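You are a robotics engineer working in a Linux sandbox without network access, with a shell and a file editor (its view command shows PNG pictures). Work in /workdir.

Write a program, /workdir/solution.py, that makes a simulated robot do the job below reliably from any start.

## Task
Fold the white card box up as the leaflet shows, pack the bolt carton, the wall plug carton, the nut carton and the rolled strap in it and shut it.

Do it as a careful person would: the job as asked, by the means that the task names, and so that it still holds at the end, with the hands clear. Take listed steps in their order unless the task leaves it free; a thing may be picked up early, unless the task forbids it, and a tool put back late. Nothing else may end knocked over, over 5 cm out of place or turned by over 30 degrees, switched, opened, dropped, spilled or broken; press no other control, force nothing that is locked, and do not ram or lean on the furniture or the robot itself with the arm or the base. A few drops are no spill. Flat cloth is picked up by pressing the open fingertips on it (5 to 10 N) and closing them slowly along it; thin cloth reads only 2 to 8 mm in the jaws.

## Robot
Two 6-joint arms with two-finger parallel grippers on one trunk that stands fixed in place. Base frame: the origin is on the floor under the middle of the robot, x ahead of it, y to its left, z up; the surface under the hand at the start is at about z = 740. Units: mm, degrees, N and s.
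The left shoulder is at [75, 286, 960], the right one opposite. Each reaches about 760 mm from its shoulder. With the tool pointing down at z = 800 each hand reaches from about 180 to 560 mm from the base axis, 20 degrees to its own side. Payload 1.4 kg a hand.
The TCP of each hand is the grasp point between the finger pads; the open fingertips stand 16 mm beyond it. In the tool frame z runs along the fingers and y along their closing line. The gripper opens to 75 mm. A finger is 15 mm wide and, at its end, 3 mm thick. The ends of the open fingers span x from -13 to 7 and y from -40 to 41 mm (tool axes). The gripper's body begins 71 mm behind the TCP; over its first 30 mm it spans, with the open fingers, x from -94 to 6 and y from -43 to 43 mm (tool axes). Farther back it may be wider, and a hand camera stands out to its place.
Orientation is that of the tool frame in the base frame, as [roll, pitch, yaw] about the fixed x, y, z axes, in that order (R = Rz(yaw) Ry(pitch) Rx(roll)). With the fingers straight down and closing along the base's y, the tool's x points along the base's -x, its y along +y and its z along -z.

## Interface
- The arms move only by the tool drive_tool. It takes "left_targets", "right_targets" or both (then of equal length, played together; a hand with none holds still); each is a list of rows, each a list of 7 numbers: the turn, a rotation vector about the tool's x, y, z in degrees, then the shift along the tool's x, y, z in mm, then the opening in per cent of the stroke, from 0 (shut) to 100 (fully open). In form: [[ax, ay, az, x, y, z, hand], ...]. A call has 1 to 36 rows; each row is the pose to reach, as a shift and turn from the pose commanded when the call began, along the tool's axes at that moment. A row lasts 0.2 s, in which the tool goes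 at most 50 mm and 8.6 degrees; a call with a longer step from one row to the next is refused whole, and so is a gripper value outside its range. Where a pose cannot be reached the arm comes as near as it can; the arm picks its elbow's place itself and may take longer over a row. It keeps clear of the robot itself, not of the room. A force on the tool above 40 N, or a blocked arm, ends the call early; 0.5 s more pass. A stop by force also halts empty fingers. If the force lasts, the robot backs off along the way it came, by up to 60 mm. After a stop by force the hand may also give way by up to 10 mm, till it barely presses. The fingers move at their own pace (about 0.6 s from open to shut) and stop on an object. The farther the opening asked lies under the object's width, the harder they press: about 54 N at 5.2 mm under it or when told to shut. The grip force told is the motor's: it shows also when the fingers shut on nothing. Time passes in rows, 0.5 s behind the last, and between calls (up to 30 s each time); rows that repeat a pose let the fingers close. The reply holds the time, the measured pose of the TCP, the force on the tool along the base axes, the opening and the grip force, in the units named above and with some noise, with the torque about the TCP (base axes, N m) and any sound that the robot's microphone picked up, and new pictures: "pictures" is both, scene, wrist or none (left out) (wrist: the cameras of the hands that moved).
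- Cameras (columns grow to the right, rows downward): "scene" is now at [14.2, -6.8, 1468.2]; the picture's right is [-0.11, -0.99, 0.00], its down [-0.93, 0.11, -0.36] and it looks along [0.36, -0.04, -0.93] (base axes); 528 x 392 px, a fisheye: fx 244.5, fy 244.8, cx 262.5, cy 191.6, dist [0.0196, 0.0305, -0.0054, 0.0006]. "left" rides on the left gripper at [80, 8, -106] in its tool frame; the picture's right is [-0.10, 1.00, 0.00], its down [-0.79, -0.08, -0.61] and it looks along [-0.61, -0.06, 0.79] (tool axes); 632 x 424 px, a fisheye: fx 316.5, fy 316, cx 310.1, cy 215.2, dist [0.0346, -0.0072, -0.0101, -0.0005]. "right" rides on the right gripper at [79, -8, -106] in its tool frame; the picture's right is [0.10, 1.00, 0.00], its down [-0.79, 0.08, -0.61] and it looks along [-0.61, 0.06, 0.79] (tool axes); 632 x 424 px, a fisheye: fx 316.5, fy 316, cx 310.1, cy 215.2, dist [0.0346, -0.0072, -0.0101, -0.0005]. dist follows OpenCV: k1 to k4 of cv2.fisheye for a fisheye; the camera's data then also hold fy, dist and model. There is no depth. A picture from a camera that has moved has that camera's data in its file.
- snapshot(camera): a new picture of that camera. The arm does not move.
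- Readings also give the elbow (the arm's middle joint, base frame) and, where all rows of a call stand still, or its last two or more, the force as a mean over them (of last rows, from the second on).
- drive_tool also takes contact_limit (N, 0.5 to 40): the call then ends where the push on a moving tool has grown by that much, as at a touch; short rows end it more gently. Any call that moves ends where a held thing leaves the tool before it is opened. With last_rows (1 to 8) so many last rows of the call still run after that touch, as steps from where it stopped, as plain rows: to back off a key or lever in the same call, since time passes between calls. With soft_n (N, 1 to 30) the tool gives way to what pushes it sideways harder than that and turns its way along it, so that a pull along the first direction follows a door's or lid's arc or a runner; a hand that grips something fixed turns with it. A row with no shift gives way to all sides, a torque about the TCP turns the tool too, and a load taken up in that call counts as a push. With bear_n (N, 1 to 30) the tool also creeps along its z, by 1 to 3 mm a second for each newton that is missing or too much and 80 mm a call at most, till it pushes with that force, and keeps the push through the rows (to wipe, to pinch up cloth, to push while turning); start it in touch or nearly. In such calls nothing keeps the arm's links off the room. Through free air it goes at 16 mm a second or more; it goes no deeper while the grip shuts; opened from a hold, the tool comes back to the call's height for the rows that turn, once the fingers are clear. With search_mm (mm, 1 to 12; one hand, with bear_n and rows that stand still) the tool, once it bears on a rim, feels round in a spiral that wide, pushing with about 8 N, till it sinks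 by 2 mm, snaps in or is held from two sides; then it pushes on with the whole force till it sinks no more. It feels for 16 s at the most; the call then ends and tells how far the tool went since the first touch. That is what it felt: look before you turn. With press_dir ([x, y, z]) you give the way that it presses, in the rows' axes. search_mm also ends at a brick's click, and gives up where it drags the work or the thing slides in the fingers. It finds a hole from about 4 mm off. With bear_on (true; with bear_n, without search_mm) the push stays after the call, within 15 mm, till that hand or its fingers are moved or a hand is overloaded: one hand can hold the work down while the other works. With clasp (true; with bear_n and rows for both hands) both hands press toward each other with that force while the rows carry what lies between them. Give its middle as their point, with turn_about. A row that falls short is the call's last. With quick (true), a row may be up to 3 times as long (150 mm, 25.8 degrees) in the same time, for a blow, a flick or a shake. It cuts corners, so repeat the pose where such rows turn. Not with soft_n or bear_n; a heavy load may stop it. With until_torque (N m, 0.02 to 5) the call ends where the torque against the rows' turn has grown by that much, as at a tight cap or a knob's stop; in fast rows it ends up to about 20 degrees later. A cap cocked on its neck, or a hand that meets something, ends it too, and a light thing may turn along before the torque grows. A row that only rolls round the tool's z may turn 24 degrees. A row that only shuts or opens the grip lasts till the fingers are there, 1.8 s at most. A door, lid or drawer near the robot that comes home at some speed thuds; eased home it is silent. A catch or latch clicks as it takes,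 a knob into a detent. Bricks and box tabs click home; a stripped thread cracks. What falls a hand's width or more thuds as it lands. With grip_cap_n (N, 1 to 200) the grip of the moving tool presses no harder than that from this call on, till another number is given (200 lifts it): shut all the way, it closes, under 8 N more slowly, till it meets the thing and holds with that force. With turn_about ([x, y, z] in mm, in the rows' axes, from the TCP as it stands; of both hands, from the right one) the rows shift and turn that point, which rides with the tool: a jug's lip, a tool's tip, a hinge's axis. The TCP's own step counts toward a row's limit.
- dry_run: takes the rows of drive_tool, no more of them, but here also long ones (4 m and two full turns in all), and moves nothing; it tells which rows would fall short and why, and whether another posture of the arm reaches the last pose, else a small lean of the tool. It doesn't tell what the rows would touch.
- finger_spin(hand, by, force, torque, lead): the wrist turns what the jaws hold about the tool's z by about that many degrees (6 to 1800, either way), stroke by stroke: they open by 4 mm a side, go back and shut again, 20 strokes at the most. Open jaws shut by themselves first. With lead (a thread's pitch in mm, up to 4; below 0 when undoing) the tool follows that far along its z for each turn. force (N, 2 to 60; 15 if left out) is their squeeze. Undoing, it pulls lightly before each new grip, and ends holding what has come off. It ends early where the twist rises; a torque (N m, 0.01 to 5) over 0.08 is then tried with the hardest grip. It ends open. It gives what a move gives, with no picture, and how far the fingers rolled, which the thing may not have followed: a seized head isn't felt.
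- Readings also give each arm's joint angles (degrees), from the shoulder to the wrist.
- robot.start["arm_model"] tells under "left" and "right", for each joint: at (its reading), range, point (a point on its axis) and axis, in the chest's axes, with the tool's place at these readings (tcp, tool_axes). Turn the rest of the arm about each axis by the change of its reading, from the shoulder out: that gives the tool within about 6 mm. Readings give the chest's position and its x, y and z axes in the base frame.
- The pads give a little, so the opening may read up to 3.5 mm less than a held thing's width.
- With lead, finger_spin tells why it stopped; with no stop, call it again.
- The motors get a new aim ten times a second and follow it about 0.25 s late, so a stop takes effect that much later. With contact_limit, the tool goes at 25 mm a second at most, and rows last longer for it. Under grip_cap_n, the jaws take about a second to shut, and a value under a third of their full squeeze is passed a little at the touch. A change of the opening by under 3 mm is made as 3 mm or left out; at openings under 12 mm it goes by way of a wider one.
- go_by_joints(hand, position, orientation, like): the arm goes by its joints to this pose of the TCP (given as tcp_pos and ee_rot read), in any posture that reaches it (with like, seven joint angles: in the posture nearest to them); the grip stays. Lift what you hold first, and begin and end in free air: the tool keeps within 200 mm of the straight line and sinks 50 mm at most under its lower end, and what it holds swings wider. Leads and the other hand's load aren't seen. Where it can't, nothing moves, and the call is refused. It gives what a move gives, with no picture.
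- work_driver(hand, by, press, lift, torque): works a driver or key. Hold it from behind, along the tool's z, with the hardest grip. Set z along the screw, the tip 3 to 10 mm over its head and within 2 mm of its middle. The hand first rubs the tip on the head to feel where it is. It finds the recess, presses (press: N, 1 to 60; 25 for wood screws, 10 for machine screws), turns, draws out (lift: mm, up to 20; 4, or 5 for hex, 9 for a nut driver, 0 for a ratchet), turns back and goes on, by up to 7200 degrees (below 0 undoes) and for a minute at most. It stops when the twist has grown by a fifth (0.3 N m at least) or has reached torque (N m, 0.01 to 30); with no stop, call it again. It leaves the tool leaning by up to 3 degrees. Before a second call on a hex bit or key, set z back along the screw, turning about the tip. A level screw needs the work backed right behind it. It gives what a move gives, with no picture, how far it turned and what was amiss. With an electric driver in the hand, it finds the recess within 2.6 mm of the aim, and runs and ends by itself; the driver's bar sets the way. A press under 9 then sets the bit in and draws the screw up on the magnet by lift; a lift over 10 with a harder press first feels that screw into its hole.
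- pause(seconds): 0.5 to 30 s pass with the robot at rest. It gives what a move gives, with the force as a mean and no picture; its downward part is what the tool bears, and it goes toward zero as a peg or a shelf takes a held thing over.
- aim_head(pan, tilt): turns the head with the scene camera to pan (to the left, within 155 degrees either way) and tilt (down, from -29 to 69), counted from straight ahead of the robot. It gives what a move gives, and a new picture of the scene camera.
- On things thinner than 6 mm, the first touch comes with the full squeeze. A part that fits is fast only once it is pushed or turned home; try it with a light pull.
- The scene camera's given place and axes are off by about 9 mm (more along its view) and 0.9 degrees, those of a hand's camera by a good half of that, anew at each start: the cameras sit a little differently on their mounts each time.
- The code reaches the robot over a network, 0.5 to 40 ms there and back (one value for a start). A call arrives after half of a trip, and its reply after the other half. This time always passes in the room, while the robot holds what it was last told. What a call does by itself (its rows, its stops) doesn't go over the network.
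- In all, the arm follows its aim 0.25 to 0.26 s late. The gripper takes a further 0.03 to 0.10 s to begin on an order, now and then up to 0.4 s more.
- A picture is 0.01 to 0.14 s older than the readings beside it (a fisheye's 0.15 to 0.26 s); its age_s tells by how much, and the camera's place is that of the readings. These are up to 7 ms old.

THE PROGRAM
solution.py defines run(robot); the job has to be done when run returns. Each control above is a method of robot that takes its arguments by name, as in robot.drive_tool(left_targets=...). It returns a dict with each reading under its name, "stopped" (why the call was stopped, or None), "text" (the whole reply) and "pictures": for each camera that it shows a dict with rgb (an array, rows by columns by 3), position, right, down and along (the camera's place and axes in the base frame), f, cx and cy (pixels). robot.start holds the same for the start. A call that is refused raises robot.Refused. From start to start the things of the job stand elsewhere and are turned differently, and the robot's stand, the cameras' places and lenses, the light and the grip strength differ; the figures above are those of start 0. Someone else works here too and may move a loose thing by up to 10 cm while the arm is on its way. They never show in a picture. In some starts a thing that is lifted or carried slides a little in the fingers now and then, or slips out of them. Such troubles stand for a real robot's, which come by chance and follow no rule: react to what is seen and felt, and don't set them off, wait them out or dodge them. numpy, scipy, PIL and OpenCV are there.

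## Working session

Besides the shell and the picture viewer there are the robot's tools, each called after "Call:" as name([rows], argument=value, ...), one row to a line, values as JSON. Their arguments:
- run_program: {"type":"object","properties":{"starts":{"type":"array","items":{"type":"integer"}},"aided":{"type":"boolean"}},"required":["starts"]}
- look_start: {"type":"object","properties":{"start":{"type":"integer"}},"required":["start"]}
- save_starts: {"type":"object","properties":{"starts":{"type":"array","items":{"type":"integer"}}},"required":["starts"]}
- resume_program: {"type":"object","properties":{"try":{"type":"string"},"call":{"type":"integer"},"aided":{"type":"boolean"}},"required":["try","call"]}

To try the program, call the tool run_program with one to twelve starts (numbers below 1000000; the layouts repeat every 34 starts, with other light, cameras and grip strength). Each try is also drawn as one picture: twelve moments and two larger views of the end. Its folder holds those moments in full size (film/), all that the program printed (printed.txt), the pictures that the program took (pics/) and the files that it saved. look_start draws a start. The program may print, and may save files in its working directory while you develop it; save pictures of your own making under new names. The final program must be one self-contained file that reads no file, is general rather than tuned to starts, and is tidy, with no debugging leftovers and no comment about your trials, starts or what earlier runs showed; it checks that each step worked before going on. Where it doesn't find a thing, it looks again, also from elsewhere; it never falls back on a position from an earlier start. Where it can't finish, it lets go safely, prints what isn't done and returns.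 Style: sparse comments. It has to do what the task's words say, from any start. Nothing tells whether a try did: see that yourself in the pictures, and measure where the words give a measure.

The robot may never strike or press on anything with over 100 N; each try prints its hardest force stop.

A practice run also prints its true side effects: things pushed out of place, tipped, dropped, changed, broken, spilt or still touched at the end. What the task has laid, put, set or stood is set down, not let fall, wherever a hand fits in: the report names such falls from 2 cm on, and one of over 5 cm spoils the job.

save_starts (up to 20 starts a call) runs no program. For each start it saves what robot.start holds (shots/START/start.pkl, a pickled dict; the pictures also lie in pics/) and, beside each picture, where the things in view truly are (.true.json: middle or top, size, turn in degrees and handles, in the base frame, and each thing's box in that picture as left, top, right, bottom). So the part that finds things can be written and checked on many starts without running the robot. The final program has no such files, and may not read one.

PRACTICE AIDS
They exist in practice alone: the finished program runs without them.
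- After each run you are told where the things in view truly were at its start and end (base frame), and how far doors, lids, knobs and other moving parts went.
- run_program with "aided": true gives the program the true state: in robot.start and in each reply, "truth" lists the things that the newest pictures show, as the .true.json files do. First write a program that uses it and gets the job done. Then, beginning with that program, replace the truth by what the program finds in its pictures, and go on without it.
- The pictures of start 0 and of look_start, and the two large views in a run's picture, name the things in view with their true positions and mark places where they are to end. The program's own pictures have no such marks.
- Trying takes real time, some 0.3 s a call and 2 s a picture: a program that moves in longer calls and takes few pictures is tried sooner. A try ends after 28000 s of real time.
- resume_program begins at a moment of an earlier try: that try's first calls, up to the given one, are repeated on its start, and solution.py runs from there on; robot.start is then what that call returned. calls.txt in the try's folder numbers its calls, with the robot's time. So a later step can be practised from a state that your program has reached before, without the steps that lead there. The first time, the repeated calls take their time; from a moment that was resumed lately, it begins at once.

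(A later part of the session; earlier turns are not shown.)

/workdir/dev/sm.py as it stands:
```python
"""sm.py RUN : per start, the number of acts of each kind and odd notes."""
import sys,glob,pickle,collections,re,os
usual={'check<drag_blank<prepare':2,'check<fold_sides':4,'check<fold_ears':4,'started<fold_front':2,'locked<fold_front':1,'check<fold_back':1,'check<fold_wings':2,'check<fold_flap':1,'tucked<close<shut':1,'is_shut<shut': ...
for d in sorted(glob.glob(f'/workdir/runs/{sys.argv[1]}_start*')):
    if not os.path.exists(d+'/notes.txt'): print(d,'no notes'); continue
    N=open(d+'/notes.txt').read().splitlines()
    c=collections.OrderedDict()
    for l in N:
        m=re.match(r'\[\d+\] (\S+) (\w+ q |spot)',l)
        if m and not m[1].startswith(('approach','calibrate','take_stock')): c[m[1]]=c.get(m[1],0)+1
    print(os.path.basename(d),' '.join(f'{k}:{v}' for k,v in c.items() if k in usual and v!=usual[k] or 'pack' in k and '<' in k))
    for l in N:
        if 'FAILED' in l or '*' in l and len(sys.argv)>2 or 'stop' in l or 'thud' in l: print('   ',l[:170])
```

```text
truly, at the start (base frame, mm): white card box middle [447.0, 210.0, 741.0], turned -4.0 degrees; bolt carton middle [502.0, -140.0, 763.0], turned 87.0 degrees; white card box inside top [447.0, 212.0, 743.0], turned -4.0 degrees; wall plug carton middle [576.0, -125.0, 763.0], turned 87.0 degrees; nut carton middle [645.0, -179.0, 763.0], turned 87.0 degrees; rolled strap middle [710.0, -108.0, 763.0], turned 87.0 degrees; white card box left side middle [319.0, 219.0, 741.0], turned to -0.0 degrees (shut 90.0, open 0.0); white card box left front ear middle [312.0, 117.0, 741.0], turned to -0.0 degrees (shut 90.0, open 0.0); white card box front wall middle [440.0, 107.0, 741.0],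 turned to -0.0 degrees (shut 90.0, open 0.0); white card box left back ear middle [326.0, 321.0, 741.0], turned to 0.0 degrees (shut 90.0, open 0.0); wax tin middle [420.0, -315.0, 761.0], turned -90.0 degrees; white card box wall top middle [438.0, 78.0, 741.0], turned to -0.0 degrees (shut 90.0, open 0.0); white card box back wall middle [454.0, 313.0, 741.0], turned to -0.0 degrees (shut 90.0, open 0.0); white card box inner wall middle [436.0, 48.0, 741.0], turned to -0.0 degrees (shut 90.0, open 0.0); wax pad middle [380.0, -388.0, 750.0], turned -90.0 degrees; white card box right side middle [575.0, 202.0, 741.0], turned to 0.0 degrees (shut 90.0, open 0.0)
truly, at the end (base frame, mm): wax tin lid middle [420.0, -460.0, 746.0], turned -90.0 degrees; wax pad middle [380.0, -388.0, 750.0], turned -90.0 degrees; wax tin middle [420.0, -315.0, 761.0], turned -90.0 degrees; white card box back wall middle [406.0, 246.0, 768.0], turned to 88.6 degrees (shut 90.0, open 0.0); white card box left lid wing middle [316.0, 163.0, 772.0], turned to 88.0 degrees (shut 90.0, open 0.0); white card box lid middle [413.0, 175.0, 792.0], turned to 93.2 degrees (shut 90.0, open 0.0); duster middle [620.0, -396.0, 762.0], its own corners [[696.0, -474.0, 741.0], [727.0, -362.0, 743.0], [573.0, -338.0, 741.0], [548.0, -529.0, 741.0]], 28% lying open; white card box left side middle [312.0, 159.0, 768.0], turned to 89.5 degrees (shut 90.0, open 0.0); white card box right side middle [515.0, 179.0, 768.0], turned to 89.5 degrees (shut 90.0, open 0.0)
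truly, parts that move: white card box left side turns from 90 (shut) to 0 (open) degrees: -0 at the start, -0 to 136.4 on the way, 89.5 at the end; white card box left front ear turns from 90 (shut) to 0 (open) degrees: -0 at the start, -3.7 to 151.7 on the way, 89.6 at the end; white card box front wall turns from 90 (shut) to 0 (open) degrees: -0 at the start, -3 to 90.5 on the way, 89.5 at the end; white card box left back ear turns from 90 (shut) to 0 (open) degrees: 0 at the start, -3.7 to 152.6 on the way, 90.7 at the end; white card box wall top turns from 90 (shut) to 0 (open) degrees: -0 at the start, -0.3 to 97.1 on the way, 85.9 at the end; white card box back wall turns from 90 (shut) to 0 (open) degrees: -0 at the start, -1.4 to 90.5 on the way, 88.6 at the end; white card box inner wall turns from 90 (shut) to 0 (open) degrees: -0 at the start, -0 to 109.5 on the way, 93.3 at the end; white card box right side turns from 90 (shut) to 0 (open) degrees: 0 at the start, 0 to 142.2 on the way, 89.5 at the end
all steps done

start 327: the program ran to its end; ended at 1019 s after 477 calls; force stops 0; side effects: none; picture: runs/110_start327/film.png
truly, at the start (base frame, mm): white card box middle [335.0, 207.0, 741.0], turned -1.0 degrees; bolt carton middle [433.0, -134.0, 763.0], turned 95.0 degrees; white card box inside top [335.0, 209.0, 743.0], turned -1.0 degrees; wall plug carton middle [504.0, -108.0, 763.0], turned 95.0 degrees; nut carton middle [580.0, -152.0, 763.0], turned 95.0 degrees; rolled strap middle [635.0, -72.0, 763.0], turned 95.0 degrees; wax tin lid middle [320.0, -460.0, 746.0], turned -90.0 degrees; white card box front wall middle [333.0, 104.0, 741.0], turned to -0.0 degrees (shut 90.0, open 0.0); wax pad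 middle [280.0, -388.0, 750.0], turned -90.0 degrees; white card box wall top middle [333.0, 74.0, 741.0], turned to -0.0 degrees (shut 90.0, open 0.0); white card box left front ear middle [205.0, 107.0, 741.0], turned to -0.0 degrees (shut 90.0, open 0.0); white card box inner wall middle [332.0, 45.0, 741.0], turned to -0.0 degrees (shut 90.0, open 0.0); white card box left side middle [207.0, 209.0, 741.0], turned to -0.0 degrees (shut 90.0, open 0.0); wax tin middle [320.0, -315.0, 761.0], turned -90.0 degrees; white card box right front ear middle [461.0, 103.0, 741.0], turned to -0.0 degrees (shut 90.0, open 0.0); white card box back wall middle [336.0, 310.0, 741.0], turned to -0.0 degrees (shut 90.0, open 0.0)
truly, at the end (base frame, mm): wax tin lid middle [320.0, -460.0, 746.0], turned -90.0 degrees; wax pad middle [280.0, -388.0, 750.0], turned -90.0 degrees; wax tin middle [320.0, -315.0, 761.0], turned -90.0 degrees; duster middle [520.0, -396.0, 762.0], its own corners [[596.0, -474.0, 741.0], [627.0, -362.0, 743.0], [473.0, -338.0, 741.0], [448.0, -529.0, 741.0]], 28% lying open; white card box back wall middle [402.0, 242.0, 768.0], turned to 88.1 degrees (shut 90.0, open 0.0); white card box left lid wing middle [312.0, 160.0, 772.0], turned to 88.0 degrees (shut 90.0, open 0.0); white card box lid middle [409.0, 172.0, 792.0], turned to 93.7 degrees (shut 90.0, open 0.0); white card box left side middle [308.0, 156.0, 768.0], turned to 89.5 degrees (shut 90.0, open 0.0); white card box right side middle [511.0, 175.0, 768.0], turned to 89.5 degrees (shut 90.0, open 0.0)
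truly, parts that move: white card box front wall turns from 90 (shut) to 0 (open) degrees: -0 at the start, -3.6 to 90.4 on the way, 89.5 at the end; white card box wall top turns from 90 (shut) to 0 (open) degrees: -0 at the start, -0 to 97.2 on the way, 86.3 at the end; white card box left front ear turns from 90 (shut) to 0 (open) degrees: -0 at the start, -2.6 to 151.3 on the way, 89.6 at the end; white card box inner wall turns from 90 (shut) to 0 (open) degrees: -0 at the start, -1.6 to 108.9 on the way, 92.9 at the end; white card box left side turns from 90 (shut) to 0 (open) degrees: -0 at the start, -0 to 135.7 on the way, 89.5 at the end; white card box right front ear turns from 90 (shut) to 0 (open) degrees: -0 at the start, -19 to 152.2 on the way, 89.6 at the end; white card box back wall turns from 90 (shut) to 0 (open) degrees: -0 at the start, -1.3 to 90.5 on the way, 88.1 at the end; white card box lid flap turns from 90 (shut) to 0 (open) degrees: 0 at the start, -19 to 103.3 on the way, 86.1 at the end
all steps done

start 328: the program ran to its end; ended at 860 s after 397 calls; force stops 0; side effects: none; picture: runs/110_start328/film.png
truly, at the start (base frame, mm): white card box middle [442.0, 207.0, 741.0], turned -7.0 degrees; bolt carton middle [435.0, -95.0, 763.0], turned 71.0 degrees; white card box inside top [442.0, 209.0, 743.0], turned -7.0 degrees; wall plug carton middle [511.0, -101.0, 763.0], turned 71.0 degrees; nut carton middle [562.0, -172.0, 763.0], turned 71.0 degrees; rolled strap middle [644.0, -121.0, 763.0], turned 71.0 degrees; white card box left front ear middle [302.0, 121.0, 741.0], turned to -0.0 degrees (shut 90.0, open 0.0); white card box left side middle [315.0, 223.0, 741.0], turned to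 0.0 degrees (shut 90.0, open 0.0); white card box front wall middle [429.0, 105.0, 741.0], turned to -0.0 degrees (shut 90.0, open 0.0); white card box wall top middle [426.0, 75.0, 741.0], turned to -0.0 degrees (shut 90.0, open 0.0); white card box inner wall middle [422.0, 46.0, 741.0], turned to -0.0 degrees (shut 90.0, open 0.0); wax tin middle [370.0, -315.0, 761.0], turned -90.0 degrees; fittings board middle [534.0, -130.0, 746.0], turned 71.0 degrees; white card box left back ear middle [327.0, 325.0, 741.0], turned to 0.0 degrees (shut 90.0, open 0.0); wax pad middle [330.0, -388.0, 750.0], turned -90.0 degrees; white card box back wall middle [455.0, 310.0, 741.0], turned to -0.0 degrees (shut 90.0, open 0.0)
truly, at the end (base frame, mm): wax tin lid middle [370.0, -460.0, 746.0], turned -90.0 degrees; wax pad middle [330.0, -388.0, 750.0], turned -90.0 degrees; wax tin middle [370.0, -315.0, 761.0], turned -90.0 degrees; white card box back wall middle [405.0, 239.0, 768.0], turned to 88.0 degrees (shut 90.0, open 0.0); duster middle [570.0, -396.0, 762.0], its own corners [[646.0, -474.0, 741.0], [677.0, -362.0, 743.0], [523.0, -338.0, 741.0], [498.0, -529.0, 741.0]], 28% lying open; white card box left lid wing middle [315.0, 156.0, 772.0], turned to 88.0 degrees (shut 90.0, open 0.0); white card box lid middle [412.0, 168.0, 793.0], turned to 93.5 degrees (shut 90.0, open 0.0); white card box left side middle [311.0, 152.0, 768.0], turned to 89.5 degrees (shut 90.0, open 0.0); white card box right side middle [514.0, 171.0, 768.0], turned to 89.5 degrees (shut 90.0, open 0.0)
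truly, parts that move: white card box left front ear turns from 90 (shut) to 0 (open) degrees: -0 at the start, -8.9 to 151.5 on the way, 89.6 at the end; white card box left side turns from 90 (shut) to 0 (open) degrees: 0 at the start, 0 to 138.9 on the way, 89.5 at the end; white card box front wall turns from 90 (shut) to 0 (open) degrees: -0 at the start, -4.8 to 90.5 on the way, 89.5 at the end; white card box wall top turns from 90 (shut) to 0 (open) degrees: -0 at the start, -0.3 to 98.2 on the way, 86 at the end; white card box inner wall turns from 90 (shut) to 0 (open) degrees: -0 at the start, -1.3 to 109.5 on the way, 93.2 at the end; white card box left back ear turns from 90 (shut) to 0 (open) degrees: 0 at the start, -8.9 to 152.4 on the way, 90 at the end; white card box back wall turns from 90 (shut) to 0 (open) degrees: -0 at the start, -1.3 to 90.5 on the way, 88 at the end; white card box left lid wing turns from 90 (shut) to 0 (open) degrees: 0 at the start, 0 to 144.3 on the way, 88 at the end
all steps done

start 329: the program ran to its end; ended at 881 s after 412 calls; force stops 1, the hardest at 40 N; side effects: none; picture: runs/110_start329/film.png
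truly, at the start (base frame, mm): white card box middle [379.0, 165.0, 741.0], turned -2.0 degrees; bolt carton middle [469.0, -197.0, 763.0], turned 101.0 degrees; white card box inside top [379.0, 167.0, 743.0], turned -2.0 degrees; wall plug carton middle [536.0, -163.0, 763.0], turned 101.0 degrees; nut carton middle [617.0, -198.0, 763.0], turned 101.0 degrees; rolled strap middle [662.0, -113.0, 763.0], turned 101.0 degrees; white card box left side middle [251.0, 168.0, 741.0], turned to -0.0 degrees (shut 90.0, open 0.0); white card box left front ear middle [248.0, 66.0, 741.0], turned to -0.0 degrees (shut 90.0, open 0.0); white card box front wall middle [376.0, 62.0, 741.0], turned to -0.0 degrees (shut 90.0, open 0.0); wax tin lid middle [370.0, -460.0, 746.0], turned -90.0 degrees; wax pad middle [330.0, -388.0, 750.0], turned -90.0 degrees; white card box wall top middle [375.0, 32.0, 741.0], turned to -0.0 degrees (shut 90.0, open 0.0); white card box inner wall middle [374.0, 3.0, 741.0], turned to -0.0 degrees (shut 90.0, open 0.0); white card box left back ear middle [253.0, 271.0, 741.0], turned to 0.0 degrees (shut 90.0, open 0.0); white card box back wall middle [381.0, 268.0, 741.0], turned to -0.0 degrees (shut 90.0, open 0.0); wax tin middle [370.0, -315.0, 761.0], turned -90.0 degrees
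truly, at the end (base frame, mm): wax tin lid middle [370.0, -460.0, 746.0], turned -90.0 degrees; wax pad middle [330.0, -388.0, 750.0], turned -90.0 degrees; wax tin middle [370.0, -315.0, 761.0], turned -90.0 degrees; white card box back wall middle [402.0, 247.0, 768.0], turned to 88.1 degrees (shut 90.0, open 0.0); duster middle [570.0, -396.0, 762.0], its own corners [[646.0, -474.0, 741.0], [677.0, -362.0, 743.0], [523.0, -338.0, 741.0], [498.0, -529.0, 741.0]], 28% lying open; white card box left lid wing middle [312.0, 164.0, 773.0], turned to 88.0 degrees (shut 90.0, open 0.0); white card box lid middle [409.0, 176.0, 793.0], turned to 93.2 degrees (shut 90.0, open 0.0); white card box left side middle [309.0, 159.0, 768.0], turned to 89.5 degrees (shut 90.0, open 0.0); white card box right side middle [511.0, 180.0, 768.0], turned to 89.5 degrees (shut 90.0, open 0.0)
truly, parts that move: white card box left side turns from 90 (shut) to 0 (open) degrees: -0 at the start, -0 to 139.2 on the way, 89.5 at the end; white card box left front ear turns from 90 (shut) to 0 (open) degrees: -0 at the start, -9.4 to 151.9 on the way, 89.6 at the end; white card box front wall turns from 90 (shut) to 0 (open) degrees: -0 at the start, -4.6 to 90.5 on the way, 89.5 at the end; white card box wall top turns from 90 (shut) to 0 (open) degrees: -0 at the start, -0.3 to 97.1 on the way, 86.1 at the end; white card box inner wall turns from 90 (shut) to 0 (open) degrees: -0 at the start, -0 to 109.4 on the way, 93.1 at the end; white card box left back ear turns from 90 (shut) to 0 (open) degrees: 0 at the start, -9.4 to 151.5 on the way, 89.6 at the end; white card box back wall turns from 90 (shut) to 0 (open) degrees: -0 at the start, -1.4 to 90.5 on the way, 88.1 at the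 end; white card box lid flap turns from 90 (shut) to 0 (open) degrees: 0 at the start, -12.7 to 107.4 on the way, 86.7 at the end
all steps done

start 330: the program ran to its end; ended at 875 s after 395 calls; force stops 0; side effects: none; picture: runs/110_start330/film.png
truly, at the start (base frame, mm): white card box middle [392.0, 106.0, 741.0], turned 4.0 degrees; bolt carton middle [538.0, -228.0, 763.0], turned -98.0 degrees; white card box inside top [392.0, 108.0, 743.0], turned 4.0 degrees; wall plug carton middle [463.0, -238.0, 763.0], turned -98.0 degrees; nut carton middle [398.0, -179.0, 763.0], turned -98.0 degrees; rolled strap middle [327.0, -245.0, 763.0], turned -98.0 degrees; wax tin lid middle [320.0, -560.0, 746.0], turned -90.0 degrees; white card box left front ear middle [271.0, -5.0, 741.0], turned to -0.0 degrees (shut 90.0, open 0.0); white card box left side middle [264.0, 97.0, 741.0], turned to 0.0 degrees (shut 90.0, open 0.0); wax pad middle [280.0, -488.0, 750.0], turned -90.0 degrees; white card box front wall middle [398.0, 3.0, 741.0], turned to -0.0 degrees (shut 90.0, open 0.0); wax tin middle [320.0, -415.0, 761.0], turned -90.0 degrees; white card box wall top middle [400.0, -27.0, 741.0], turned to -0.0 degrees (shut 90.0, open 0.0); white card box left back ear middle [257.0, 200.0, 741.0], turned to 0.0 degrees (shut 90.0, open 0.0); white card box inner wall middle [402.0, -56.0, 741.0], turned to -0.0 degrees (shut 90.0, open 0.0); white card box back wall middle [385.0, 209.0, 741.0], turned to -0.0 degrees (shut 90.0, open 0.0)
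truly, at the end (base frame, mm): wax pad middle [280.0, -488.0, 750.0], turned -90.0 degrees; wax tin lid middle [320.0, -560.0, 746.0], turned -90.0 degrees; wax tin middle [320.0, -415.0, 761.0], turned -90.0 degrees; duster middle [520.0, -496.0, 762.0], its own corners [[596.0, -574.0, 741.0], [627.0, -462.0, 743.0], [473.0, -438.0, 741.0], [448.0, -629.0, 741.0]], 28% lying open; white card box back wall middle [400.0, 248.0, 768.0], turned to 88.0 degrees (shut 90.0, open 0.0); fittings board middle [434.0, -214.0, 746.0], turned -98.0 degrees; white card box left lid wing middle [311.0, 164.0, 774.0], turned to 88.0 degrees (shut 90.0, open 0.0); white card box lid middle [408.0, 178.0, 794.0], turned to 92.4 degrees (shut 90.0, open 0.0); white card box left side middle [307.0, 160.0, 768.0], turned to 89.3 degrees (shut 90.0, open 0.0); white card box right side middle [509.0, 182.0, 768.0], turned to 89.3 degrees (shut 90.0, open 0.0)
truly, parts that move: white card box left front ear turns from 90 (shut) to 0 (open) degrees: -0 at the start, -13.6 to 151.2 on the way, 89.6 at the end; white card box left side turns from 90 (shut) to 0 (open) degrees: 0 at the start, 0 to 141.2 on the way, 89.3 at the end; white card box front wall turns from 90 (shut) to 0 (open) degrees: -0 at the start, -3.5 to 90.5 on the way, 89.5 at the end; white card box wall top turns from 90 (shut) to 0 (open) degrees: -0 at the start, -0.3 to 97.2 on the way, 85.4 at the end; white card box left back ear turns from 90 (shut) to 0 (open) degrees: 0 at the start, -13.6 to 152.4 on the way, 89.7 at the end; white card box inner wall turns from 90 (shut) to 0 (open) degrees: -0 at the start, -1.6 to 109.2 on the way, 93.8 at the end; white card box back wall turns from 90 (shut) to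 0 (open) degrees: -0 at the start, -1.3 to 90.6 on the way, 88 at the end; white card box lid flap turns from 90 (shut) to 0 (open) degrees: 0 at the start, -13.5 to 102.3 on the way, 87.4 at the end
all steps done

start 331: the program ran to its end; ended at 902 s after 421 calls; force stops 0; side effects: none; picture: runs/110_start331/film.png
truly, at the start (base frame, mm): white card box middle [475.0, 208.0, 741.0], turned 3.0 degrees; bolt carton middle [412.0, -141.0, 763.0], turned 97.0 degrees; white card box inside top [474.0, 210.0, 743.0], turned 3.0 degrees; wall plug carton middle [482.0, -112.0, 763.0], turned 97.0 degrees; nut carton middle [560.0, -153.0, 763.0], turned 97.0 degrees; rolled strap middle [611.0, -71.0, 763.0], turned 97.0 degrees; wax pad middle [380.0, -388.0, 750.0], turned -90.0 degrees; white card box left front ear middle [351.0, 100.0, 741.0], turned to -0.0 degrees (shut 90.0, open 0.0); white card box left side middle [346.0, 203.0, 741.0], turned to 0.0 degrees (shut 90.0, open 0.0); wax tin lid middle [420.0, -460.0, 746.0], turned -90.0 degrees; wax tin middle [420.0, -315.0, 761.0], turned -90.0 degrees; white card box left back ear middle [342.0, 305.0, 741.0], turned to 0.0 degrees (shut 90.0, open 0.0); white card box front wall middle [479.0, 105.0, 741.0], turned to -0.0 degrees (shut 90.0, open 0.0); white card box wall top middle [480.0, 75.0, 741.0], turned to -0.0 degrees (shut 90.0, open 0.0); white card box inner wall middle [482.0, 46.0, 741.0], turned to 0.0 degrees (shut 90.0, open 0.0); white card box back wall middle [470.0, 311.0, 741.0], turned to -0.0 degrees (shut 90.0, open 0.0)
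truly, at the end (base frame, mm): wax tin lid middle [420.0, -460.0, 746.0], turned -90.0 degrees; wax pad middle [380.0, -388.0, 750.0], turned -90.0 degrees; wax tin middle [420.0, -315.0, 761.0], turned -90.0 degrees; white card box back wall middle [408.0, 242.0, 768.0], turned to 88.7 degrees (shut 90.0, open 0.0); white card box left lid wing middle [318.0, 159.0, 773.0], turned to 88.0 degrees (shut 90.0, open 0.0); white card box lid middle [415.0, 171.0, 793.0], turned to 92.4 degrees (shut 90.0, open 0.0); white card box left side middle [315.0, 155.0, 768.0], turned to 89.4 degrees (shut 90.0, open 0.0); duster middle [620.0, -396.0, 762.0], its own corners [[696.0, -474.0, 741.0], [727.0, -361.0, 743.0], [573.0, -338.0, 741.0], [549.0, -528.0, 741.0]], 28% lying open; white card box right side middle [517.0, 175.0, 768.0], turned to 89.4 degrees (shut 90.0, open 0.0)
truly, parts that move: white card box left front ear turns from 90 (shut) to 0 (open) degrees: -0 at the start, -12 to 151.8 on the way, 89.6 at the end; white card box left side turns from 90 (shut) to 0 (open) degrees: 0 at the start, 0 to 140.4 on the way, 89.4 at the end; white card box left back ear turns from 90 (shut) to 0 (open) degrees: 0 at the start, -12 to 152.2 on the way, 90.6 at the end; white card box front wall turns from 90 (shut) to 0 (open) degrees: -0 at the start, -3.9 to 90.5 on the way, 89.5 at the end; white card box wall top turns from 90 (shut) to 0 (open) degrees: -0 at the start, -0 to 97 on the way, 85.1 at the end; white card box inner wall turns from 90 (shut) to 0 (open) degrees: 0 at the start, 0 to 109.9 on the way, 94.1 at the end; white card box back wall turns from 90 (shut) to 0 (open) degrees: -0 at the start, -1.4 to 90.5 on the way, 88.7 at the end; white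 card box left lid wing turns from 90 (shut) to 0 (open) degrees: 0 at the start, 0 to 144 on the way, 88 at the end
all steps done

start 332: the program ran to its end; ended at 901 s after 411 calls; force stops 0; side effects: none; picture: runs/110_start332/film.png
truly, at the start (base frame, mm): white card box middle [474.0, 213.0, 741.0], turned 7.0 degrees; bolt carton middle [618.0, -53.0, 763.0], turned -76.0 degrees; white card box inside top [474.0, 215.0, 743.0], turned 7.0 degrees; wall plug carton middle [551.0, -90.0, 763.0], turned -76.0 degrees; nut carton middle [470.0, -59.0, 763.0], turned -76.0 degrees; rolled strap middle [428.0, -146.0, 763.0], turned -76.0 degrees; white card box left front ear middle [360.0, 95.0, 741.0], turned to -0.0 degrees (shut 90.0, open 0.0); wax tin lid middle [420.0, -410.0, 746.0], turned -90.0 degrees; wax pad middle [380.0, -338.0, 750.0], turned -90.0 degrees; white card box left side middle [347.0, 197.0, 741.0], turned to 0.0 degrees (shut 90.0, open 0.0); wax tin middle [420.0, -265.0, 761.0], turned -90.0 degrees; white card box left back ear middle [334.0, 299.0, 741.0], turned to 0.0 degrees (shut 90.0, open 0.0); white card box front wall middle [487.0, 110.0, 741.0], turned to -0.0 degrees (shut 90.0, open 0.0); white card box wall top middle [491.0, 81.0, 741.0], turned to -0.0 degrees (shut 90.0, open 0.0); white card box inner wall middle [494.0, 52.0, 741.0], turned to -0.0 degrees (shut 90.0, open 0.0); white card box back wall middle [461.0, 315.0, 741.0], turned to -0.0 degrees (shut 90.0, open 0.0)
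truly, at the end (base frame, mm): wax tin lid middle [420.0, -410.0, 746.0], turned -90.0 degrees; wax pad middle [380.0, -338.0, 750.0], turned -90.0 degrees; wax tin middle [420.0, -265.0, 761.0], turned -90.0 degrees; white card box back wall middle [395.0, 251.0, 768.0], turned to 88.1 degrees (shut 90.0, open 0.0); white card box left lid wing middle [305.0, 168.0, 773.0], turned to 88.0 degrees (shut 90.0, open 0.0); white card box lid middle [402.0, 181.0, 793.0], turned to 92.9 degrees (shut 90.0, open 0.0); white card box left side middle [301.0, 164.0, 768.0], turned to 89.4 degrees (shut 90.0, open 0.0); duster middle [620.0, -346.0, 762.0], its own corners [[696.0, -424.0, 741.0], [727.0, -311.0, 743.0], [573.0, -288.0, 741.0], [549.0, -478.0, 741.0]], 28% lying open; white card box right side middle [504.0, 184.0, 768.0], turned to 89.4 degrees (shut 90.0, open 0.0)
truly, parts that move: white card box left front ear turns from 90 (shut) to 0 (open) degrees: -0 at the start, -12.6 to 151.6 on the way, 89.6 at the end; white card box left side turns from 90 (shut) to 0 (open) degrees: 0 at the start, 0 to 140.7 on the way, 89.4 at the end; white card box left back ear turns from 90 (shut) to 0 (open) degrees: 0 at the start, -12.6 to 152.1 on the way, 90.1 at the end; white card box front wall turns from 90 (shut) to 0 (open) degrees: -0 at the start, -5.6 to 90.5 on the way, 89.5 at the end; white card box wall top turns from 90 (shut) to 0 (open) degrees: -0 at the start, -0.9 to 97.1 on the way, 86.9 at the end; white card box inner wall turns from 90 (shut) to 0 (open) degrees: -0 at the start, -1.2 to 109.8 on the way, 92.4 at the end; white card box back wall turns from 90 (shut) to 0 (open) degrees: -0 at the start, -1.3 to 90.5 on the way, 88.1 at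 the end; white card box left lid wing turns from 90 (shut) to 0 (open) degrees: 0 at the start, 0 to 145.2 on the way, 88 at the end
all steps done

start 333: the program ran to its end; ended at 934 s after 438 calls; force stops 0; side effects: none; picture: runs/110_start333/film.png
truly, at the start (base frame, mm): white card box middle [509.0, 89.0, 741.0], turned 15.0 degrees; bolt carton middle [707.0, -224.0, 763.0], turned -81.0 degrees; white card box inside top [509.0, 90.0, 743.0], turned 15.0 degrees; wall plug carton middle [638.0, -255.0, 763.0], turned -81.0 degrees; nut carton middle [559.0, -216.0, 763.0], turned -81.0 degrees; rolled strap middle [510.0, -300.0, 763.0], turned -81.0 degrees; white card box left back ear middle [359.0, 154.0, 741.0], turned to 0.0 degrees (shut 90.0, open 0.0); white card box left side middle [386.0, 55.0, 741.0], turned to 0.0 degrees (shut 90.0, open 0.0); white card box left lid wing middle [343.0, 255.0, 741.0], turned to 0.0 degrees (shut 90.0, open 0.0); white card box left front ear middle [413.0, -44.0, 741.0], turned to -0.0 degrees (shut 90.0, open 0.0); white card box back wall middle [482.0, 188.0, 741.0], turned to -0.0 degrees (shut 90.0, open 0.0); wax tin middle [470.0, -415.0, 761.0], turned -90.0 degrees; white card box lid middle [457.0, 283.0, 741.0], turned to -0.0 degrees (shut 90.0, open 0.0); fittings board middle [603.0, -240.0, 746.0], turned -81.0 degrees; white card box front wall middle [537.0, -11.0, 741.0], turned to -0.0 degrees (shut 90.0, open 0.0); white card box inner wall middle [552.0, -68.0, 741.0], turned to -0.0 degrees (shut 90.0, open 0.0)
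truly, at the end (base frame, mm): wax pad middle [430.0, -488.0, 750.0], turned -90.0 degrees; wax tin lid middle [470.0, -560.0, 746.0], turned -90.0 degrees; wax tin middle [470.0, -415.0, 761.0], turned -90.0 degrees; white card box left back ear middle [344.0, 234.0, 768.0], turned to 90.7 degrees (shut 90.0, open 0.0); white card box back wall middle [416.0, 245.0, 768.0], turned to 88.6 degrees (shut 90.0, open 0.0); white card box left lid wing middle [324.0, 163.0, 772.0], turned to 88.0 degrees (shut 90.0, open 0.0); white card box left side middle [321.0, 159.0, 768.0], turned to 89.5 degrees (shut 90.0, open 0.0); white card box lid middle [422.0, 174.0, 793.0], turned to 92.9 degrees (shut 90.0, open 0.0); duster middle [670.0, -496.0, 762.0], its own corners [[746.0, -574.0, 741.0], [777.0, -462.0, 743.0], [623.0, -438.0, 741.0], [598.0, -629.0, 741.0]], 28% lying open; white card box right side middle [524.0, 176.0, 768.0], turned to 89.5 degrees (shut 90.0, open 0.0)
truly, parts that move: white card box left back ear turns from 90 (shut) to 0 (open) degrees: 0 at the start, -8 to 151.6 on the way, 90.7 at the end; white card box left side turns from 90 (shut) to 0 (open) degrees: 0 at the start, 0 to 138.5 on the way, 89.5 at the end; white card box left lid wing turns from 90 (shut) to 0 (open) degrees: 0 at the start, 0 to 145.3 on the way, 88 at the end; white card box left front ear turns from 90 (shut) to 0 (open) degrees: -0 at the start, -8 to 151.1 on the way, 89.6 at the end; white card box back wall turns from 90 (shut) to 0 (open) degrees: -0 at the start, -1.3 to 90.5 on the way, 88.6 at the end; white card box lid turns from 90 (shut) to 0 (open) degrees: -0 at the start, -2.5 to 92.9 on the way, 92.9 at the end; white card box front wall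 turns from 90 (shut) to 0 (open) degrees: -0 at the start, -3.1 to 90.5 on the way, 89.5 at the end; white card box inner wall turns from 90 (shut) to 0 (open) degrees: -0 at the start, -0 to 109.6 on the way, 93.8 at the end
FAILED in prepare Failed('the box has been moved')
all steps done

start 356: the program ran to its end; ended at 948 s after 458 calls; force stops 1, the hardest at 40 N; side effects: none; picture: runs/110_start356/film.png
truly, at the start (base frame, mm): white card box middle [516.0, -6.0, 741.0], turned 20.0 degrees; bolt carton middle [696.0, -264.0, 763.0], turned -77.0 degrees; white card box inside top [515.0, -4.0, 743.0], turned 20.0 degrees; wall plug carton middle [630.0, -300.0, 763.0], turned -77.0 degrees; nut carton middle [548.0, -268.0, 763.0], turned -77.0 degrees; rolled strap middle [506.0, -354.0, 763.0], turned -77.0 degrees; white card box left back ear middle [360.0, 47.0, 741.0], turned to 0.0 degrees (shut 90.0, open 0.0); white card box left lid wing middle [336.0, 147.0, 741.0], turned to 0.0 degrees (shut 90.0, open 0.0); wax tin middle [470.0, -465.0, 761.0], turned -90.0 degrees; white card box left side middle [395.0, -49.0, 741.0], turned to 0.0 degrees (shut 90.0, open 0.0); white card box left front ear middle [431.0, -146.0, 741.0], turned to -0.0 degrees (shut 90.0, open 0.0); fittings board middle [594.0, -288.0, 746.0], turned -77.0 degrees; white card box back wall middle [480.0, 91.0, 741.0], turned to -0.0 degrees (shut 90.0, open 0.0); wax pad middle [430.0, -538.0, 750.0], turned -90.0 degrees; white card box lid middle [447.0, 184.0, 741.0], turned to -0.0 degrees (shut 90.0, open 0.0); white card box inner wall middle [571.0, -158.0, 741.0], turned to -0.0 degrees (shut 90.0, open 0.0)
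truly, at the end (base frame, mm): wax pad middle [430.0, -538.0, 750.0], turned -90.0 degrees; wax tin middle [470.0, -465.0, 761.0], turned -90.0 degrees; wax tin lid middle [470.0, -610.0, 746.0], turned -90.0 degrees; white card box back wall middle [419.0, 246.0, 768.0], turned to 88.0 degrees (shut 90.0, open 0.0); white card box left lid wing middle [328.0, 165.0, 773.0], turned to 88.0 degrees (shut 90.0, open 0.0); white card box left side middle [324.0, 161.0, 768.0], turned to 89.4 degrees (shut 90.0, open 0.0); white card box lid middle [425.0, 176.0, 793.0], turned to 93.1 degrees (shut 90.0, open 0.0); duster middle [670.0, -546.0, 762.0], its own corners [[746.0, -624.0, 741.0], [777.0, -512.0, 743.0], [623.0, -488.0, 741.0], [598.0, -679.0, 741.0]], 28% lying open; fittings board middle [594.0, -288.0, 746.0], turned -77.0 degrees
truly, parts that move: white card box left back ear turns from 90 (shut) to 0 (open) degrees: 0 at the start, -8.8 to 152.4 on the way, 90 at the end; white card box left lid wing turns from 90 (shut) to 0 (open) degrees: 0 at the start, -0.2 to 145.1 on the way, 88 at the end; white card box left side turns from 90 (shut) to 0 (open) degrees: 0 at the start, 0 to 138.9 on the way, 89.4 at the end; white card box left front ear turns from 90 (shut) to 0 (open) degrees: -0 at the start, -8.9 to 151.7 on the way, 89.6 at the end; white card box back wall turns from 90 (shut) to 0 (open) degrees: -0 at the start, -1.3 to 90.5 on the way, 88 at the end; white card box lid turns from 90 (shut) to 0 (open) degrees: -0 at the start, -2.8 to 93.1 on the way, 93.1 at the end; white card box inner wall turns from 90 (shut) to 0 (open) degrees: -0 at the start, -0.1 to 110.4 on the way, 92.8 at the end; white card box wall top turns from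 90 (shut) to 0 (open) degrees: -0 at the start, -0.3 to 97 on the way, 86.5 at the end
FAILED in prepare Failed('the box has been moved')
all steps done
```

```bash
cd /workdir && ls && ls src && wc -l src/* && python3 dev/sm.py 110 2>&1 | head -120 | cut -c1-220
```

```text
dev
geo.py
mont.py
pics
runs
shots
solution.py
src
start0
tab.py
a_base.py
b_model.py
c_arm.py
d_sight.py
e_job.py
f_steps.py
  147 src/a_base.py
  133 src/b_model.py
  188 src/c_arm.py
  409 src/d_sight.py
  225 src/e_job.py
  894 src/f_steps.py
 1996 total
110_start323 check<fold_sides:5 started<fold_front:3 search_item<pack:5 check<pack:5 carry<pack:4 is_shut<shut:2
    [205]   !! roll_front<roll<fold_front stopped in row 10 (right hand): the held thing left the tool; the commanded pose is now the measured one
110_start324 check<drag_blank<prepare:3 search_item<pack:5 carry<pack:4 check<pack:6 pull<carry<pack:2 is_shut<shut:2
    [309]   !! lower<carry<pack stopped in row 8 (right hand): the force on the tool changed by as much as was asked; the commanded pose now lies on the row's line, as far al
110_start325 search_item<pack:5 check<pack:7 carry<pack:4 pull<carry<pack:2 is_shut<shut:2
    [188]   !! roll_front<roll<fold_front stopped in row 5 (right hand): the held thing left the tool; the commanded pose is now the measured one
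    [321]   !! lower<carry<pack stopped in row 8 (right hand): the force on the tool changed by as much as was asked; the commanded pose now lies on the row's line, as far al
    [366]   !! lower<carry<pack stopped in row 8 (right hand): the force on the tool changed by as much as was asked; the commanded pose now lies on the row's line, as far al
110_start326 check<drag_blank<prepare:1 search_item<pack:5 carry<pack:4 check<pack:8 pull<carry<pack:3 is_shut<shut:2
110_start327 check<fold_sides:5 started<fold_front:3 check<fold_wings:5 search_item<pack:5 check<pack:8 carry<pack:4 pull<carry<pack:2 is_shut<shut:2
    [354]   !! ferry<carry<pack stopped in row 3 (right hand): the held thing left the tool; the commanded pose is now the measured one
    [369]   !! lower<carry<pack stopped in row 8 (right hand): the force on the tool changed by as much as was asked; the commanded pose now lies on the row's line, as far al
    [404]   !! lower<carry<pack stopped in row 8 (right hand): the force on the tool changed by as much as was asked; the commanded pose now lies on the row's line, as far al
    [433]   !! lower<carry<pack stopped in row 8 (right hand): the force on the tool changed by as much as was asked; the commanded pose now lies on the row's line, as far al
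    [461]   !! tuck_flap<close<shut stopped in row 2 (left hand): the held thing left the tool; the commanded pose is now the measured one
110_start328 check<fold_sides:5 started<fold_front:3 search_item<pack:5 carry<pack:4 check<pack:5 pull<carry<pack:1 is_shut<shut:2
110_start329 check<fold_sides:5 search_item<pack:5 carry<pack:4 check<pack:7 pull<carry<pack:2 is_shut<shut:2
    [92]   !! hold<fold_sides stopped in row 9 (right hand): the force on the tool passed its limit at 40 N (the readings are from after the stop); the commanded pose is now 
    [195]   !! roll_front<roll<fold_front stopped in row 7 (right hand): the held thing left the tool; the commanded pose is now the measured one
    [323]   !! lower<carry<pack stopped in row 8 (right hand): the force on the tool changed by as much as was asked; the commanded pose now lies on the row's line, as far al
    [345]   !! lower<carry<pack stopped in row 8 (right hand): the force on the tool changed by as much as was asked; the commanded pose now lies on the row's line, as far al
110_start330 started<fold_front:3 search_item<pack:5 check<pack:5 carry<pack:4 is_shut<shut:2
110_start331 check<fold_sides:6 search_item<pack:5 carry<pack:4 check<pack:7 pull<carry<pack:2 is_shut<shut:2
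    [404]   !! tuck_flap<close<shut stopped in row 2 (right hand): the held thing left the tool; the commanded pose is now the measured one
110_start332 check<fold_sides:5 search_item<pack:5 check<pack:7 carry<pack:4 pull<carry<pack:2 is_shut<shut:2
110_start333 check<drag_blank<prepare:3 search_item<pack:5 check<pack:8 carry<pack:4 pull<carry<pack:3 is_shut<shut:2
    [28] FAILED Failed('the box has been moved') 
    [418]   !! tuck_flap<close<shut stopped in row 17 (right hand): the held thing left the tool; the commanded pose is now the measured one
110_start356 check<drag_blank<prepare:3 check<fold_sides:5 search_item<pack:5 check<pack:8 carry<pack:4 pull<carry<pack:2 is_shut<shut:2
    [28] FAILED Failed('the box has been moved') 
    [126]   !! hold<fold_sides stopped in row 9 (right hand): the force on the tool passed its limit at 40 N (the readings are from after the stop); the commanded pose is now
    [229]   !! roll_front<roll<fold_front stopped in row 9 (right hand): the held thing left the tool; the commanded pose is now the measured one
    [364]   !! lower<carry<pack stopped in row 6 (right hand): the force on the tool changed by as much as was asked; the commanded pose now lies on the row's line, as far al
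    [403]   !! ferry<carry<pack stopped in row 3 (right hand): the held thing left the tool; the commanded pose is now the measured one
    [418]   !! lower<carry<pack stopped in row 8 (right hand): the force on the tool changed by as much as was asked; the commanded pose now lies on the row's line, as far al
```

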